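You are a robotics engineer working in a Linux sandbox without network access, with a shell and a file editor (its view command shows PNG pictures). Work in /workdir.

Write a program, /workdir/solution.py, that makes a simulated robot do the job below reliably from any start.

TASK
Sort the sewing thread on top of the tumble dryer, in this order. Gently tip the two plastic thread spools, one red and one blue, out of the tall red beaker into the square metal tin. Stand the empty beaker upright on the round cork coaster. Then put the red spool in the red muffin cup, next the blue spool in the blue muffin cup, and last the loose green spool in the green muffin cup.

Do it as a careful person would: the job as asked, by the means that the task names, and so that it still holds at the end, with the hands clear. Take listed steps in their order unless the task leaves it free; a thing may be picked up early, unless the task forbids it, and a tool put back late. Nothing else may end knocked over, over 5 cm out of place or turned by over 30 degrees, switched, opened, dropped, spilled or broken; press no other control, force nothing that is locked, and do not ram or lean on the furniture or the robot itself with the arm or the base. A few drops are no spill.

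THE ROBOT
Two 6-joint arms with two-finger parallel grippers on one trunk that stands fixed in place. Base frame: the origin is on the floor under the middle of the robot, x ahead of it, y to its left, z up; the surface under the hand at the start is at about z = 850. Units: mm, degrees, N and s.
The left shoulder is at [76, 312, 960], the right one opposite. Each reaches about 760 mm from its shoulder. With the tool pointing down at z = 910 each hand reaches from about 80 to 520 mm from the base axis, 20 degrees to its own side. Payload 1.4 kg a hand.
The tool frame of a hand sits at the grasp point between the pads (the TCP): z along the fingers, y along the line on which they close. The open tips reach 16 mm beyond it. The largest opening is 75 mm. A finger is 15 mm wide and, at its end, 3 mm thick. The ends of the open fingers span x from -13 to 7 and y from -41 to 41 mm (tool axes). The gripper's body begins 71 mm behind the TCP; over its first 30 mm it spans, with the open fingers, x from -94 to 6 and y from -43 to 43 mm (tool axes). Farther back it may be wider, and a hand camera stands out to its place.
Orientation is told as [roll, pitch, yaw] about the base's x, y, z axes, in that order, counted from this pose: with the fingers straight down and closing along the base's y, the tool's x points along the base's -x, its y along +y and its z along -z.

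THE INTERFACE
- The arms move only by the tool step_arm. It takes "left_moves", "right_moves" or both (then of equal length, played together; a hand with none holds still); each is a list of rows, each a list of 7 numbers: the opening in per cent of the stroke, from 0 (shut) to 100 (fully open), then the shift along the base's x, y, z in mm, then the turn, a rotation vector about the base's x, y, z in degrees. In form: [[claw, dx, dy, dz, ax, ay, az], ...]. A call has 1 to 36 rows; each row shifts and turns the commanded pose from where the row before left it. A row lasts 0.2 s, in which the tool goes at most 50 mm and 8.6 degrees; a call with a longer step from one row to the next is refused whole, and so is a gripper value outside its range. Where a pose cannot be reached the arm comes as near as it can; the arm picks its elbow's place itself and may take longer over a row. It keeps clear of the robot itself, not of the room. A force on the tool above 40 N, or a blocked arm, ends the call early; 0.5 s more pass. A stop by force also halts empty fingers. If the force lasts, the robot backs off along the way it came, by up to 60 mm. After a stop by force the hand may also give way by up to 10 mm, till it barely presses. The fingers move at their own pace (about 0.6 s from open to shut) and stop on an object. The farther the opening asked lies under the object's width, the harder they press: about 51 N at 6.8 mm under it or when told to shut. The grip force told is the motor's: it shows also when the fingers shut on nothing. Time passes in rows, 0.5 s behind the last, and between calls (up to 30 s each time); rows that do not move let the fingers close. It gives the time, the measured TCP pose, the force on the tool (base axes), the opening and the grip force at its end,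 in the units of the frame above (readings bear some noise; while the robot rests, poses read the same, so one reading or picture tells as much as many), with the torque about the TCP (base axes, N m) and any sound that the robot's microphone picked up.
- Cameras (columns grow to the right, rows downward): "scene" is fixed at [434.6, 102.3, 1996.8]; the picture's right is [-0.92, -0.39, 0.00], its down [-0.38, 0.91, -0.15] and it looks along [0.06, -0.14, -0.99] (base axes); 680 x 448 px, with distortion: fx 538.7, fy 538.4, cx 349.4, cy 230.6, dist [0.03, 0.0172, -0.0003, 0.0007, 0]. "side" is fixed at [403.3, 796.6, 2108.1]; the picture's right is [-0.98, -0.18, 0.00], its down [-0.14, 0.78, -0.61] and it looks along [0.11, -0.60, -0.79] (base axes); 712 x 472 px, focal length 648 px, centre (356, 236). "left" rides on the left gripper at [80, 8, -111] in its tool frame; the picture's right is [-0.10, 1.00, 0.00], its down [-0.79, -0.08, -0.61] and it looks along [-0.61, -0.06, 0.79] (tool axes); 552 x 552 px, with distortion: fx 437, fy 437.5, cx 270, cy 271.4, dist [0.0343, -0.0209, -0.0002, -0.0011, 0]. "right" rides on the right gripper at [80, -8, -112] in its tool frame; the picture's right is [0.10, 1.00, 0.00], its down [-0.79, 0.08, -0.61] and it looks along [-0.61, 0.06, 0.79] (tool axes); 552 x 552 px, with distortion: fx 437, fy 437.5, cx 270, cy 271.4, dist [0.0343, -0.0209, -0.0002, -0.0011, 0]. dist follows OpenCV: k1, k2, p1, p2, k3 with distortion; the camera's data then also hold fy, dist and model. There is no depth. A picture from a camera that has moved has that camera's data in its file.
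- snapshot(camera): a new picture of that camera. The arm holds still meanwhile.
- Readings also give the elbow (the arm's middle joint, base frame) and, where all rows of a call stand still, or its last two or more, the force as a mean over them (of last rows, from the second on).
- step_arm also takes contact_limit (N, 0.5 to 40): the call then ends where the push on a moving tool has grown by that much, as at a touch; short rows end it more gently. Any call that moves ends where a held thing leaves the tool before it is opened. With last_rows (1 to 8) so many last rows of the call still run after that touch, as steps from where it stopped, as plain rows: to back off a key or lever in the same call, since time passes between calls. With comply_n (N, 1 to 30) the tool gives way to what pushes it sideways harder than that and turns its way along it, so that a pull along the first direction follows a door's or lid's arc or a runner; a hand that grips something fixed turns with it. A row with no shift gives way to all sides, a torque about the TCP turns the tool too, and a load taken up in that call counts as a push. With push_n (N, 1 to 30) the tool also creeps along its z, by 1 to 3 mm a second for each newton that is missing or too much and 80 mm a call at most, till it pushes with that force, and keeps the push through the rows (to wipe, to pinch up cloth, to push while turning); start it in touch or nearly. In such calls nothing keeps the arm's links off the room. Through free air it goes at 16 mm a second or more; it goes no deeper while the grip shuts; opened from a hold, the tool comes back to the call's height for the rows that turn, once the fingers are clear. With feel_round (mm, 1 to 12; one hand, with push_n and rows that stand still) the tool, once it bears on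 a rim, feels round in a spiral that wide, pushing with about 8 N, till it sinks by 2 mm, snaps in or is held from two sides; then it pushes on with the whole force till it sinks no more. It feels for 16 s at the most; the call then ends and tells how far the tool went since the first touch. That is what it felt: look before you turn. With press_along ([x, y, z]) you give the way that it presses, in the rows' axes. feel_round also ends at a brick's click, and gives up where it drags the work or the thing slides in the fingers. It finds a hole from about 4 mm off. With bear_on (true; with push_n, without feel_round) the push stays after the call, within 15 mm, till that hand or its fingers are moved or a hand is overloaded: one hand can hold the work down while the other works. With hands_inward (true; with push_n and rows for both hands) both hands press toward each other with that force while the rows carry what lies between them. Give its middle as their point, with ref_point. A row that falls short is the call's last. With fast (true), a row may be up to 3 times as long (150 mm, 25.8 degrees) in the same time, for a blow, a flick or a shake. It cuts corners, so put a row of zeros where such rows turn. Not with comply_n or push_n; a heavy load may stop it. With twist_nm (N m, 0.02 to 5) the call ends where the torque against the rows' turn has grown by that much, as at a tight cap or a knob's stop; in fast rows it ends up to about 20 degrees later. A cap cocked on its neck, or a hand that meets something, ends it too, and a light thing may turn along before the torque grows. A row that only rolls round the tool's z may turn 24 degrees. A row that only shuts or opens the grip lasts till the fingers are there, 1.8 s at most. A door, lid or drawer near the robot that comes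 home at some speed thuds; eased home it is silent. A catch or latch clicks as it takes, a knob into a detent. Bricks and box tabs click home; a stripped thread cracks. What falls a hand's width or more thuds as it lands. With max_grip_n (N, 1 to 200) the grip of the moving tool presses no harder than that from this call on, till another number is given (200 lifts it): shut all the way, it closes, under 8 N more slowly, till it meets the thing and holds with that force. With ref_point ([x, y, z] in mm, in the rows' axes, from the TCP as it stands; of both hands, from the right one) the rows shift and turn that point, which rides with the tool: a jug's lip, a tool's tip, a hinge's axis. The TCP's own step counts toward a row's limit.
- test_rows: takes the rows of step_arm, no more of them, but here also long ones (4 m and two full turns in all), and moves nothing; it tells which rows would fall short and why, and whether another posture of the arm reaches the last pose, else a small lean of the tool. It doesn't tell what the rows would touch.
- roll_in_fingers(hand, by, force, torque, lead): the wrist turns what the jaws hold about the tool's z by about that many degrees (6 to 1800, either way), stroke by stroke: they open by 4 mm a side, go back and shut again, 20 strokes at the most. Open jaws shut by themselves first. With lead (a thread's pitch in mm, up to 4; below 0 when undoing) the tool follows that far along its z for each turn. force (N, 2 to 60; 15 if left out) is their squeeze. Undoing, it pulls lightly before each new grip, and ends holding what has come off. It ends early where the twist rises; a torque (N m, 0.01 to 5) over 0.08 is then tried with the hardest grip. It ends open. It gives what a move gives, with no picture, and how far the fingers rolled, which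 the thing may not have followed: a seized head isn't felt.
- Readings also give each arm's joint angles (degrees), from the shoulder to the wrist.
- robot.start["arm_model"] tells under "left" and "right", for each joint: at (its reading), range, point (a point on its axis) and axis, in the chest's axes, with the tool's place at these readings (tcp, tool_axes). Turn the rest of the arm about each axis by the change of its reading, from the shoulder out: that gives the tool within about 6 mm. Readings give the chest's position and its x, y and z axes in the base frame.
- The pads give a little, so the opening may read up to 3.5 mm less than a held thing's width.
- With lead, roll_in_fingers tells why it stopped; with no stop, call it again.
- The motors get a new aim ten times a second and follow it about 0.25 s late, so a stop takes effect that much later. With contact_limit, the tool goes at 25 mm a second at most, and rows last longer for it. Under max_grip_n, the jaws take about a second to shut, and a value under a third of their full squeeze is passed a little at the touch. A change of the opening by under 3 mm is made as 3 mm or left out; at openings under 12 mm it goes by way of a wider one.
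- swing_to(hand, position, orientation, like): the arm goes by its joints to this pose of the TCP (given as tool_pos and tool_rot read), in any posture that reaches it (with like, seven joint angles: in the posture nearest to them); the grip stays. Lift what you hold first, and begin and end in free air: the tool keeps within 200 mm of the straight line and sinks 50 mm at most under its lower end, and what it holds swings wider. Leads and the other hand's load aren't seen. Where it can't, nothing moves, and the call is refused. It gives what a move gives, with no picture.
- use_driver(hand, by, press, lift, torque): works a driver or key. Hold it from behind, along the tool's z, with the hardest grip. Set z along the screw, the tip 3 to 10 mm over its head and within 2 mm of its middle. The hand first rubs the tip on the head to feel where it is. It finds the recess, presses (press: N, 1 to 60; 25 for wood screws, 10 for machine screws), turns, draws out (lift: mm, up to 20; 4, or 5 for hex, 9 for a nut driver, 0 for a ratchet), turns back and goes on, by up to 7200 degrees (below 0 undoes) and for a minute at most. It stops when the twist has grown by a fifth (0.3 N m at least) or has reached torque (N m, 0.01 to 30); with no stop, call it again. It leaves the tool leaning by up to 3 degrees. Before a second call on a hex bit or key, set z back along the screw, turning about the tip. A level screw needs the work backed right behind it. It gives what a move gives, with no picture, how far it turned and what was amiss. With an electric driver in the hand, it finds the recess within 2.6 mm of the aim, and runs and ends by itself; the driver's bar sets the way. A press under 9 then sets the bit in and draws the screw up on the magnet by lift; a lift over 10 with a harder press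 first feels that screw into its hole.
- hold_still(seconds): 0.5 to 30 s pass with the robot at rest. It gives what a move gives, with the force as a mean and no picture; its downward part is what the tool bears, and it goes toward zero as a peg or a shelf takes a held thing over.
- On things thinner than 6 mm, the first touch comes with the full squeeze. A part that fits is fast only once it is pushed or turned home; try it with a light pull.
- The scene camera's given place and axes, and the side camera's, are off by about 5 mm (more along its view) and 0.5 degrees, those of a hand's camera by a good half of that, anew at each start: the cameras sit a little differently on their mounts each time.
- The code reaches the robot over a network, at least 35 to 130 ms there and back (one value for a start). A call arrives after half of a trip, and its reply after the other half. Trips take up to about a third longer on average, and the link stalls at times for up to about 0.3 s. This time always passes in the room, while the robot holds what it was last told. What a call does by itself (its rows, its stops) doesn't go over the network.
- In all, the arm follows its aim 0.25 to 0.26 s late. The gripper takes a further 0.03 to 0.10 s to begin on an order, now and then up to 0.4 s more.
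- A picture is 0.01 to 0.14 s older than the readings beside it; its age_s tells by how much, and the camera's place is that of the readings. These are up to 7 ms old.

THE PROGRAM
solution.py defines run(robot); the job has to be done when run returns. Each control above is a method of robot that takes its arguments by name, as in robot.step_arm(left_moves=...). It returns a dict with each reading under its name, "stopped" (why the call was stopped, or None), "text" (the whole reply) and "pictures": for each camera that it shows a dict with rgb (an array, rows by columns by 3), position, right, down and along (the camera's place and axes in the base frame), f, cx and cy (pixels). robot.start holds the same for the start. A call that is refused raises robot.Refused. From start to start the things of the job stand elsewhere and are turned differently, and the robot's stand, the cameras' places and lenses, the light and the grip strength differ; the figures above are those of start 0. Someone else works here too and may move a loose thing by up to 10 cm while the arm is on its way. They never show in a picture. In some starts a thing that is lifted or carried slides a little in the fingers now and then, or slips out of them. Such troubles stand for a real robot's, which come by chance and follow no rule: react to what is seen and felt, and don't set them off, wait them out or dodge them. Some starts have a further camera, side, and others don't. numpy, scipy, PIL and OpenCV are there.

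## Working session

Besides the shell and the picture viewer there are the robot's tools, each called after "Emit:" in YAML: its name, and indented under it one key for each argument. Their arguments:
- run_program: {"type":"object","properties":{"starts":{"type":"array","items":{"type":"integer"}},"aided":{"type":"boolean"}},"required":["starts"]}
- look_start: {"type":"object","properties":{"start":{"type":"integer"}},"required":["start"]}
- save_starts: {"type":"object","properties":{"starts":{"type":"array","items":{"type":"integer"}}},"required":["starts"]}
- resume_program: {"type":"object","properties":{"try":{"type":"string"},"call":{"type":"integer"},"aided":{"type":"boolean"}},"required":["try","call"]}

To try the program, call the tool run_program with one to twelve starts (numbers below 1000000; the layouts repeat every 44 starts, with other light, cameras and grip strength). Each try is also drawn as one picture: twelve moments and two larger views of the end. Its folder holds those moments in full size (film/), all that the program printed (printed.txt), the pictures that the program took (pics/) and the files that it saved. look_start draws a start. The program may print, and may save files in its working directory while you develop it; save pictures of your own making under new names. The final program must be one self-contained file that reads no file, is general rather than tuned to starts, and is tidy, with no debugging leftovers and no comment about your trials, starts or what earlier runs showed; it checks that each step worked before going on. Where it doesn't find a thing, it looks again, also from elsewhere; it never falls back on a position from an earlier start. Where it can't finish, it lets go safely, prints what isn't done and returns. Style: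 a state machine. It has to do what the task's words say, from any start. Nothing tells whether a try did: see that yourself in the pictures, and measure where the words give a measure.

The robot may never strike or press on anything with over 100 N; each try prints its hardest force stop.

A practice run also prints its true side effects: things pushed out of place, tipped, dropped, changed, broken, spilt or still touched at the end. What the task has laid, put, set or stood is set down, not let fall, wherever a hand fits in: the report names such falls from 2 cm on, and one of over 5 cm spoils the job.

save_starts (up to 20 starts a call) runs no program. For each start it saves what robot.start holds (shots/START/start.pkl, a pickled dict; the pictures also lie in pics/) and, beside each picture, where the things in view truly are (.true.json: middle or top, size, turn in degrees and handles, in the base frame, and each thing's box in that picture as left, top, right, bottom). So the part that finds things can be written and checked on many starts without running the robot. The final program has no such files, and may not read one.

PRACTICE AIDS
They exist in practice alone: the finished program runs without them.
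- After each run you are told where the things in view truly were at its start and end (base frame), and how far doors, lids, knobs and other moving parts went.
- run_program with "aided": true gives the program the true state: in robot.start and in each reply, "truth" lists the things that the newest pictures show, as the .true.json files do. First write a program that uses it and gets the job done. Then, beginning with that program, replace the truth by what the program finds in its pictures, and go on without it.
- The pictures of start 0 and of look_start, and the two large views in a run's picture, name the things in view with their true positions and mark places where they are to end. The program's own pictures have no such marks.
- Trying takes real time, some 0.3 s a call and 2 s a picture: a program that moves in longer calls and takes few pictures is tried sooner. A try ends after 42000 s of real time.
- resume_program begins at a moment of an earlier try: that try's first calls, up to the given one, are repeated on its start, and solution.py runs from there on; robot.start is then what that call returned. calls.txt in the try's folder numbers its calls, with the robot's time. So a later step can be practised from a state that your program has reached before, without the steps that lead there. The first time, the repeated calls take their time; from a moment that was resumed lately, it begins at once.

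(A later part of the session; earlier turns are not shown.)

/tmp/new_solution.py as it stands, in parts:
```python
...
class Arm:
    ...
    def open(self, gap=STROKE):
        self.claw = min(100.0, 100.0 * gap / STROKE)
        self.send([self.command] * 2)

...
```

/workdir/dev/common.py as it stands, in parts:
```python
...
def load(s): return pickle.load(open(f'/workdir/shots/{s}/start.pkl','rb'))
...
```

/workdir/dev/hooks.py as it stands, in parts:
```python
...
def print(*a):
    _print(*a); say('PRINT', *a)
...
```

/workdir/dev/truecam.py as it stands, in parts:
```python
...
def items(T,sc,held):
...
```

View /workdir/runs/027_start581185/film.png

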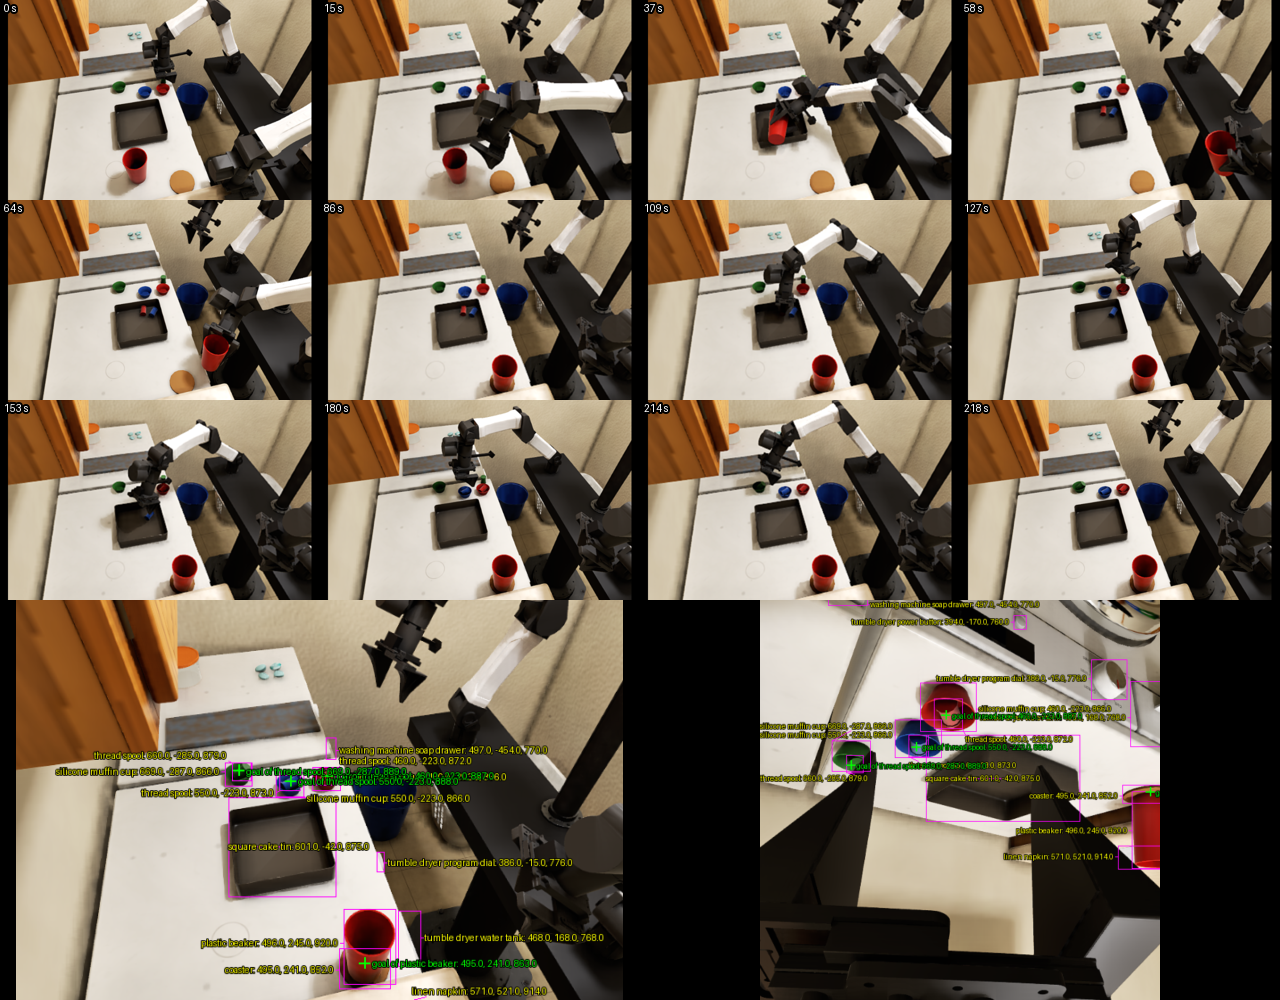

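```bash
cd /workdir/runs; cat 027_start581185/pics/153_right.json | head -c 700; echo; cat > /tmp/mont.py <<'EOF'
import glob, json, numpy as np
from PIL import Image, ImageDraw
cups={690846:[(479,-190),(670,-161),(782,-207)],325833:[(460,-101),(627,-140),(763,-232)],581185:[(460,-223),(550,-223),(669,-287)],
307160:[(497,-140),(613,-140),(772,-197)],792992:[(607,-190),(697,-190),(820,-266)],695998:[(511,-174),(629,-190),(797,-273)],
144531:[(542,-140),(632,-140),(768,-211)],199896:[(460,-222),(550,-222),(754,-285)],892631:[(448,-147),(578,-154),(647,-311)],
914170:[(598,-154),(704,-140),(809,-195)],540329:[(478,-229),(643,-247),(751,-310)],578401:[(551,-190),(641,-190),(810,-228)]}
S=140
M=Image.new('RGB',(S*9,S*4+4),'white')
for k,(s,cs) in enumerate(cups.items()):
    fs=sorted(glob.glob(f'/workdir/runs/027_start{s}/pics/*_right.png'))
    for c,xy in enumerate(cs):
        for f in fs[::-1]:
            try: j=json.load(open(f[:-4]+'.json'))
            except Exception: continue
            d=np.array([*xy,870.])-np.array(j['position']); z=d@j['along']
            u=j['cx']+j['f']*(d@j['right'])/z; v=j['cy']+j['f']*(d@j['down'])/z
            if 100<z<330 and 70<u<480 and 60<v<330: break
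        r=j['f']*55/z
        im=Image.open(f).crop((int(u-r),int(v-r),int(u+r),int(v+r))).resize((S,S))
        im=im.point(lambda p:int(255*(p/255)**0.7))
        ImageDraw.Draw(im).text((2,2),f"{s} {f.split('/')[-1][:3]}",fill='yellow')
        M.paste(im,((k%3*3+c)*S,(k//3)*(S+1)))
M.save('/workdir/dev/cups027.png')
EOF
python3 /tmp/mont.py
```

```text
{"position": [473.2, -300.4, 965.8], "right": [-0.0972, 0.9949, -0.0268], "down": [0.3004, 0.055, 0.9522], "along": [0.9488, 0.0846, -0.3042], "f": 437.0, "cx": 270.0, "cy": 271.4, "fy": 437.5, "dist": [0.0343, -0.0209, -0.0002, -0.0011, 0], "model": "radial", "age_s": 0.129}
```

View /workdir/dev/cups027.png

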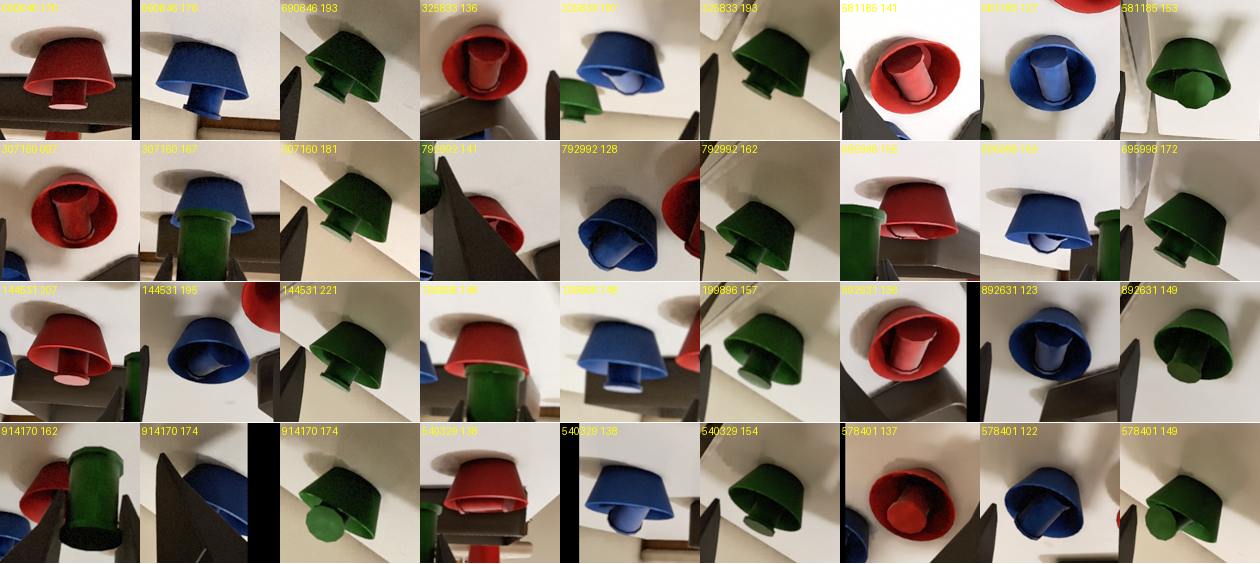

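```bash
cd /workdir/runs; cat > /tmp/mont2.py <<'EOF'
import sys, glob
from PIL import Image, ImageDraw
def sheet(run, lo, hi, out, S=200, per=7):
    fs=[f for f in sorted(glob.glob(f'/workdir/runs/{run}/pics/*_right.png')) if lo<=int(f.split('/')[-1][:3])<=hi]
    M=Image.new('RGB',(S*per,S*((len(fs)+per-1)//per)),'white')
    for k,f in enumerate(fs):
        im=Image.open(f).rotate(180).resize((S,S)).point(lambda p:int(255*(p/255)**0.7))
        ImageDraw.Draw(im).text((2,2),f.split('/')[-1][:3],fill='yellow'); M.paste(im,(k%per*S,k//per*S))
    M.save(out); print(len(fs))
sheet(sys.argv[1],int(sys.argv[2]),int(sys.argv[3]),sys.argv[4])
EOF
ls 025_start258226/pics | grep png | sed 's/.png//' | tr '\n' ' '; echo; ls 027_start144531/pics | grep png | sed 's/.png//'| tr '\n' ' '; echo; sed -n 14,48p 027_start581185/calls.txt | tr '\n' ';'; echo;  ls 027_start581185/pics | grep png | sed 's/.png//'| head -30 | tr '\n' ' '
```

```text
000_left 000_right 000_scene 000_side 006_scene 007_side 008_left 009_right 012_left 024_scene 025_side 026_left 027_right 029_left 031_left 034_left 041_left 045_left 057_scene 059_left 060_scene 062_left 063_scene 064_side 072_left 075_left 077_right 080_right 093_right 096_right 104_right 106_right 115_right 117_right 129_right 130_scene 131_side 133_right 135_right 143_right 146_right 159_right 160_scene 161_side 163_right 165_right 167_right 181_scene 182_side 183_left 184_right 186_right 188_right 195_right 197_right 206_right 207_scene 208_side 210_right 211_scene 222_scene 223_side 224_left 225_right 226_scene 227_side 228_left 
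000_left 000_right 000_scene 000_side 006_scene 007_side 008_left 009_right 012_right 013_scene 031_scene 032_side 033_left 034_right 036_left 039_left 041_left 049_left 051_left 064_scene 066_left 070_left 078_left 081_left 083_right 086_right 103_scene 104_side 105_left 106_right 107_scene 108_side 110_right 113_right 123_right 126_right 139_right 141_right 149_right 151_right 160_right 161_scene 162_side 164_right 167_right 176_right 178_right 185_right 187_right 195_right 196_scene 197_side 199_right 201_right 207_right 210_right 221_right 222_scene 223_side 225_right 235_scene 236_side 237_left 238_right 239_scene 240_side 241_left 
14 18.4 s snapshot;15 19.7 s step_arm;16 21.7 s step_arm;17 23.8 s step_arm;18 25.6 s step_arm;19 27.7 s step_arm;20 27.8 s snapshot;21 32.2 s step_arm;22 32.3 s snapshot;23 36.8 s step_arm;24 44.6 s step_arm;25 46.1 s step_arm;26 47.8 s hold_still;27 50.4 s step_arm;28 57.8 s step_arm;29 57.9 s snapshot;30 63.7 s step_arm;31 63.8 s snapshot;32 64.0 s snapshot;33 66.9 s step_arm;34 67.1 s snapshot;35 68.6 s step_arm;36 70.1 s step_arm;37 71.3 s step_arm;38 72.5 s step_arm;39 73.8 s step_arm;40 75.0 s step_arm;41 76.3 s step_arm;42 77.4 s hold_still;43 80.3 s step_arm;44 86.0 s step_arm;45 87.0 s swing_to;46 88.1 s hold_still;47 88.9 s swing_to;48 89.1 s snapshot;
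000_left 000_right 000_scene 000_side 006_scene 007_side 008_left 009_right 011_left 014_left 016_left 024_left 026_left 037_scene 040_left 041_scene 043_left 060_scene 061_side 062_left 063_right 065_right 068_right 078_right 081_right 090_right 091_scene 092_side 094_right 097_right 
```

```bash
cd /workdir/runs; python3 /tmp/mont2.py 025_start258226 159 197 /tmp/a.png; python3 /tmp/mont2.py 027_start144531 106 160 /tmp/b.png; python3 - <<'EOF'
from PIL import Image
a,b=Image.open('/tmp/a.png'),Image.open('/tmp/b.png')
M=Image.new('RGB',(1400,a.height+b.height+10),'black'); M.paste(a,(0,0)); M.paste(b,(0,a.height+10)); M.save('/workdir/dev/misses027.png')
EOF
sed -n 48,56p 027_start581185/calls.txt | tr '\n' ';'; cat /workdir/src/p5*.py
```

```text
9
10
48 89.1 s snapshot;49 89.4 s snapshot;50 89.7 s snapshot;51 89.9 s snapshot;52 93.2 s step_arm;53 93.3 s snapshot;54 97.6 s step_arm;55 97.7 s snapshot;56 99.4 s step_arm;

# ----------------------------------------------------------------------------------------------
# Moving an arm with soft joints
# ----------------------------------------------------------------------------------------------

# A pace is the greatest step of a row, in mm and in degrees.
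BRISK, STEADY, GENTLE, RAKING, TIPPING = (36.0, 7.0), (20.0, 5.0), (7.0, 2.5), (4.0, 2.0), (4.0, 1.0)
# Friction makes each joint trail its command by about this much.
TRAIL = np.array([0.2, 0.64, 0.38, 0.28, 0.3, 0.25])
# The joints' errors change with the posture, most where the elbow is stretched or folded, and the
# true arm keeps up with that by only so many degrees in a row.
CREEP = 0.85
JOINT_CHOICES = np.array(grid(*[[0.0, 1.0]] * 6)).T


class Setback(Exception):
    """A step did not go as planned, and the state machine has to take stock."""


class Arm:
    """Drives one arm along joint paths, leading each joint by as much as it trails its command."""

    def __init__(self, robot, scene, hand):
        self.robot, self.scene, self.hand = robot, scene, hand
        self.command = read_pose(robot.start, hand)
        self.lead, self.way = np.zeros(6), np.zeros(6)
        self.held, self.hold = None, None
        self.note(robot.start)
        self.claw = min(100.0, 100.0 * self.gap / STROKE)

    def note(self, reply):
        self.joints = read_joints(reply, self.hand)
        self.gap = float(reply[self.hand + "_finger_gap"])

    @property
    def pose(self):
        return self.scene.tool(self.hand, self.joints)

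    def is_at(self, joints):
        miss = step_between(tool_pose(self.hand, self.joints), tool_pose(self.hand, joints))
        return norm(miss[:3]) < 16 and norm(miss[3:]) < 5

    def is_behind(self, joints):
        """Whether the tool comes to the pose of the joint angles by going straight ahead."""
        miss = step_between(np.eye(4), inverse(tool_pose(self.hand, self.joints)) @ tool_pose(self.hand, joints))
        return norm(miss[:2]) < 14 and -10 < miss[2] < 110 and norm(miss[3:]) < 5

    def balls(self, gap=None, touch=0.0):
        """The hand and what it holds, which may sink into other things by touch."""
        balls = hand_balls(self.gap if gap is None else gap)
        return np.vstack([balls, held_balls(self.held.kind, self.hold, -touch)]) if self.held else balls

    def send(self, poses, **options):
        """Commands the poses, one to a row; raises Setback if the robot stops short."""
        for first in range(0, len(poses), 36):
            batch = [self.command, *poses[first:first + 36]]
            rows = [[self.claw, *step_between(a, b).tolist()] for a, b in zip(batch, batch[1:])]
            reply = self.robot.step_arm(**{self.hand + "_moves": rows}, **options)
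            self.note(reply)
            self.command = batch[-1]
            trouble = reply.get("stopped") or next((key for key in reply if "out of reach" in key), None)
            if trouble:
                self.command, self.lead, self.way = read_pose(reply, self.hand), np.zeros(6), np.zeros(6)
                raise Setback(f"the {self.hand} arm stopped: {trouble}")

    def follow(self, knots, pace=BRISK, **options):
        """Eases along a path of joint angles."""
        path = along([self.joints, *knots], 0.6)
        poses = tool_pose(self.hand, path)
        turns = Rotation.from_matrix(poses[1:, :3, :3] @ np.swapaxes(poses[:-1, :3, :3], 1, 2)).magnitude()
        turns = np.maximum(np.degrees(turns), np.abs(np.diff(path[:, 2])) * (0.6 + ramp(path[1:, 2], 55.0, 30.0)))
        nudged = shift(0.1 * self.scene.belief[self.hand, "foot"]) @ poses
        errors = 10 * (solve_joints(self.hand, nudged)[0] - solve_joints(self.hand, poses)[0])
        rows = [norm(np.diff(origin(poses), axis=0)) / pace[0], turns / pace[1], np.abs(np.diff(errors, axis=0)).max(-1) / CREEP]
        done = np.r_[0.0, np.cumsum(np.max(rows, 0).clip(1e-9, 2.0))]
        speed = np.minimum(np.arange(1, int(done[-1]) + 4), 3.0)
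        speed = np.minimum(speed, speed[::-1])
        speed = np.insert(speed, len(speed) // 2, [speed.max()] * int(speed.sum() < speed.max() * done[-1]))
        stops = np.cumsum(speed) / speed.sum() * done[-1]
        aims = np.stack([np.interp(stops, done, angles) for angles in path.T], -1)
        commands = self.led(aims)
        self.send(self.bridged(tool_pose(self.hand, commands)), **options)
        self.lead = commands[-1] - self.joints

    def led(self, aims):
        """Commands for a series of joint angles: a joint that goes on a little keeps the lead it has."""
        anchor, lead, commands = self.joints, self.lead, []
        for joints, upcoming in zip(aims, [*aims[1:], aims[-1]]):
            going = np.abs(upcoming - anchor) > 0.04
            way = np.where(going, np.sign(upcoming - anchor), self.way)
            kept = (way == self.way) * np.exp(-np.abs(joints - anchor) ** 2) * np.where(lead * way > TRAIL, 1.0, 0.7)
            lead = np.where(going, way * TRAIL + kept * (lead - way * TRAIL), lead)
            self.way, anchor = way, np.where(going, joints, anchor)
            commands.append(joints + lead)
        return np.array(commands)

    def bridged(self, poses):
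        """The poses, with more between any two that lie too far apart for one row."""
        result = [self.command]
        for pose in poses:
            start = result[-1]
            step = step_between(start, pose)
            count = int(max(norm(step[:3]) / 48.0, norm(step[3:]) / 8.3)) + 1
            for share in np.arange(1, count + 1) / count:
                between = nudge(step * share)
                between[:3, :3], between[:3, 3] = between[:3, :3] @ start[:3, :3], origin(between) + origin(start)
                result.append(between)
        return result[1:]

    def settle(self, joints, within, tries=3):
        """Corrects the tool towards the pose of the joint angles, sparing joints that would have to turn back."""
        weights = np.array([1.0, 1.0, 1.0, 1.3, 1.3, 1.3])
        for _ in range(tries):
            here = tool_pose(self.hand, self.joints)
            miss = weights * step_between(here, tool_pose(self.hand, joints))
            slopes = weights * [step_between(here, pose) for pose in tool_pose(self.hand, self.joints + np.eye(6))]
            used = JOINT_CHOICES[..., None] * slopes
            steps = np.linalg.solve(used @ np.swapaxes(used, 1, 2) + 0.5 * np.eye(6), used @ miss[:, None])[..., 0]
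            doubt = np.where(steps * self.way < 0, 0.35, np.minimum(0.05 + 0.3 * np.abs(steps), 0.35)) * JOINT_CHOICES
            step = steps[np.argmin(norm(steps @ slopes - miss) ** 2 + doubt**2 @ norm(slopes) ** 2)]
            if norm(miss[:3]) < within and norm(miss[3:]) < 2.0 or not step.any():
                break
            self.follow([self.joints + step], GENTLE)

    def anchor(self):
        """In free air, sets the robot's own command to ours, from which it parts at a stop."""
        angles = Rotation.from_matrix(self.command[:3, :3] * [-1, 1, -1]).as_euler("xyz", degrees=True)
        self.note(self.robot.swing_to(hand=self.hand, position=origin(self.command).tolist(), orientation=angles.tolist(),
                                      like=np.insert(self.joints, 2, 0.0).tolist()))

    def wait(self, seconds):
        self.note(self.robot.hold_still(seconds=seconds))

    def open(self, gap=STROKE):
        self.claw = min(100.0, 100.0 * gap / STROKE)
        self.send([self.command] * 2)

    def close(self, force):
        self.claw = 0.0
        self.send([self.command] * 5, max_grip_n=force)
```

View /workdir/dev/misses027.png

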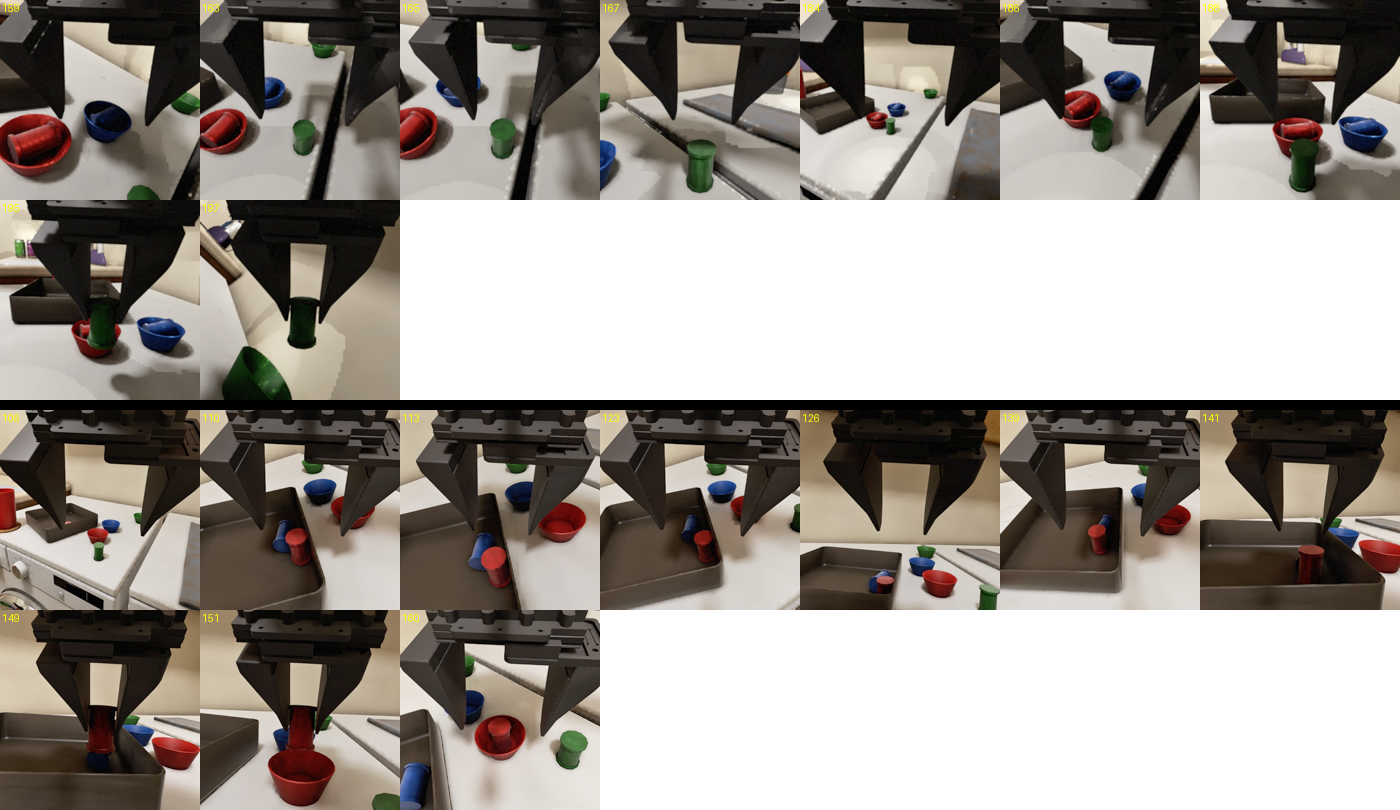

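```bash
cd /workdir; cmp solution.py runs/027_start578401/solution.py && cmp solution.py runs/025_start845197/solution.py && echo identical; grep -n -i -E "truth|pickle|[^.a-z_]open\(|imwrite|\.save\(|debug|TODO|FIXME|trial|start [0-9]|run [0-9]|sleep" solution.py; echo "--- prints"; grep -n "print(" solution.py; echo "--- imports"; grep -n -E "^(import|from) " solution.py; echo "--- head"; sed -n 1,24p solution.py; echo "--- comments"; grep -n -E "^\s*# [A-Za-z]" solution.py | cut -c1-150; python3 -m pyflakes solution.py 2>/dev/null | head
```

```text
identical
1046:    def open(self, gap=STROKE):
--- prints
1503:                print("Setback:", trouble)
1762:            print("The spools don't come out of the beaker.")
1982:        print("Not done: " + "; ".join(left) + "." if left else "Done.")
--- imports
11:from collections import Counter, namedtuple
12:from contextlib import suppress
13:from heapq import merge
14:from itertools import islice
16:import cv2
17:import numpy as np
18:from scipy.spatial.transform import Rotation
--- head
"""Sorts the sewing thread on top of the tumble dryer.

The left hand tips the red and the blue spool out of the beaker into the tin and stands the beaker
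on the coaster; the right hand then puts the red, the blue and the green spool in their cups.

Picture traces the things' outlines, Scene fuses them into one estimate of the things' places and
the arms' errors, Planner finds clear moves in that estimate, Arm drives them, and Job is the state
machine that goes through the steps and checks each of them.
"""

from collections import Counter, namedtuple
from contextlib import suppress
from heapq import merge
from itertools import islice

import cv2
import numpy as np
from scipy.spatial.transform import Rotation

# ----------------------------------------------------------------------------------------------
# Geometry. Units are mm and degrees; a pose is a 4 x 4 matrix, and poses may come in stacks.
# ----------------------------------------------------------------------------------------------

UP = np.array([0.0, 0.0, 1.0])
--- comments
21:# Geometry. Units are mm and degrees; a pose is a 4 x 4 matrix, and poses may come in stacks.
113:# Arm kinematics
121:# With its third joint below this the arm is nearly stretched, and sways.
187:# Shapes of the things and of the hand
210:# Each shape is a union of convex parts. A spool's origin is its middle, the others' their foot.
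220:# A few corners of each shape, for quick work on many poses.
266:# A finger's edges in the tool frame, y counted outwards from its pad.
273:# Balls (x, y, z, radius) that cover the gripper's body, the camera and the camera's stick.
333:# Vision: colour evidence, silhouette search and outline tracing
531:# The scene: one estimate of the things' places, the cameras' errors and the arms' errors
915:# Moving an arm with soft joints
918:# A pace is the greatest step of a row, in mm and in degrees.
920:# Friction makes each joint trail its command by about this much.
922:# The joints' errors change with the posture, most where the elbow is stretched or folded, and the
923:# true arm keeps up with that by only so many degrees in a row.
1056:# Planning: clear paths, viewpoints, grips, the pour and places to set things down
1061:# Heights are known best, so room above a floor counts several times; a lying spool rolls aside.
1469:# The job
1510:    # What is left to do ------------------------------------------------------------------------
1524:    # Looking -----------------------------------------------------------------------------------
1582:    # Moving ------------------------------------------------------------------------------------
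1698:    # States ------------------------------------------------------------------------------------
```

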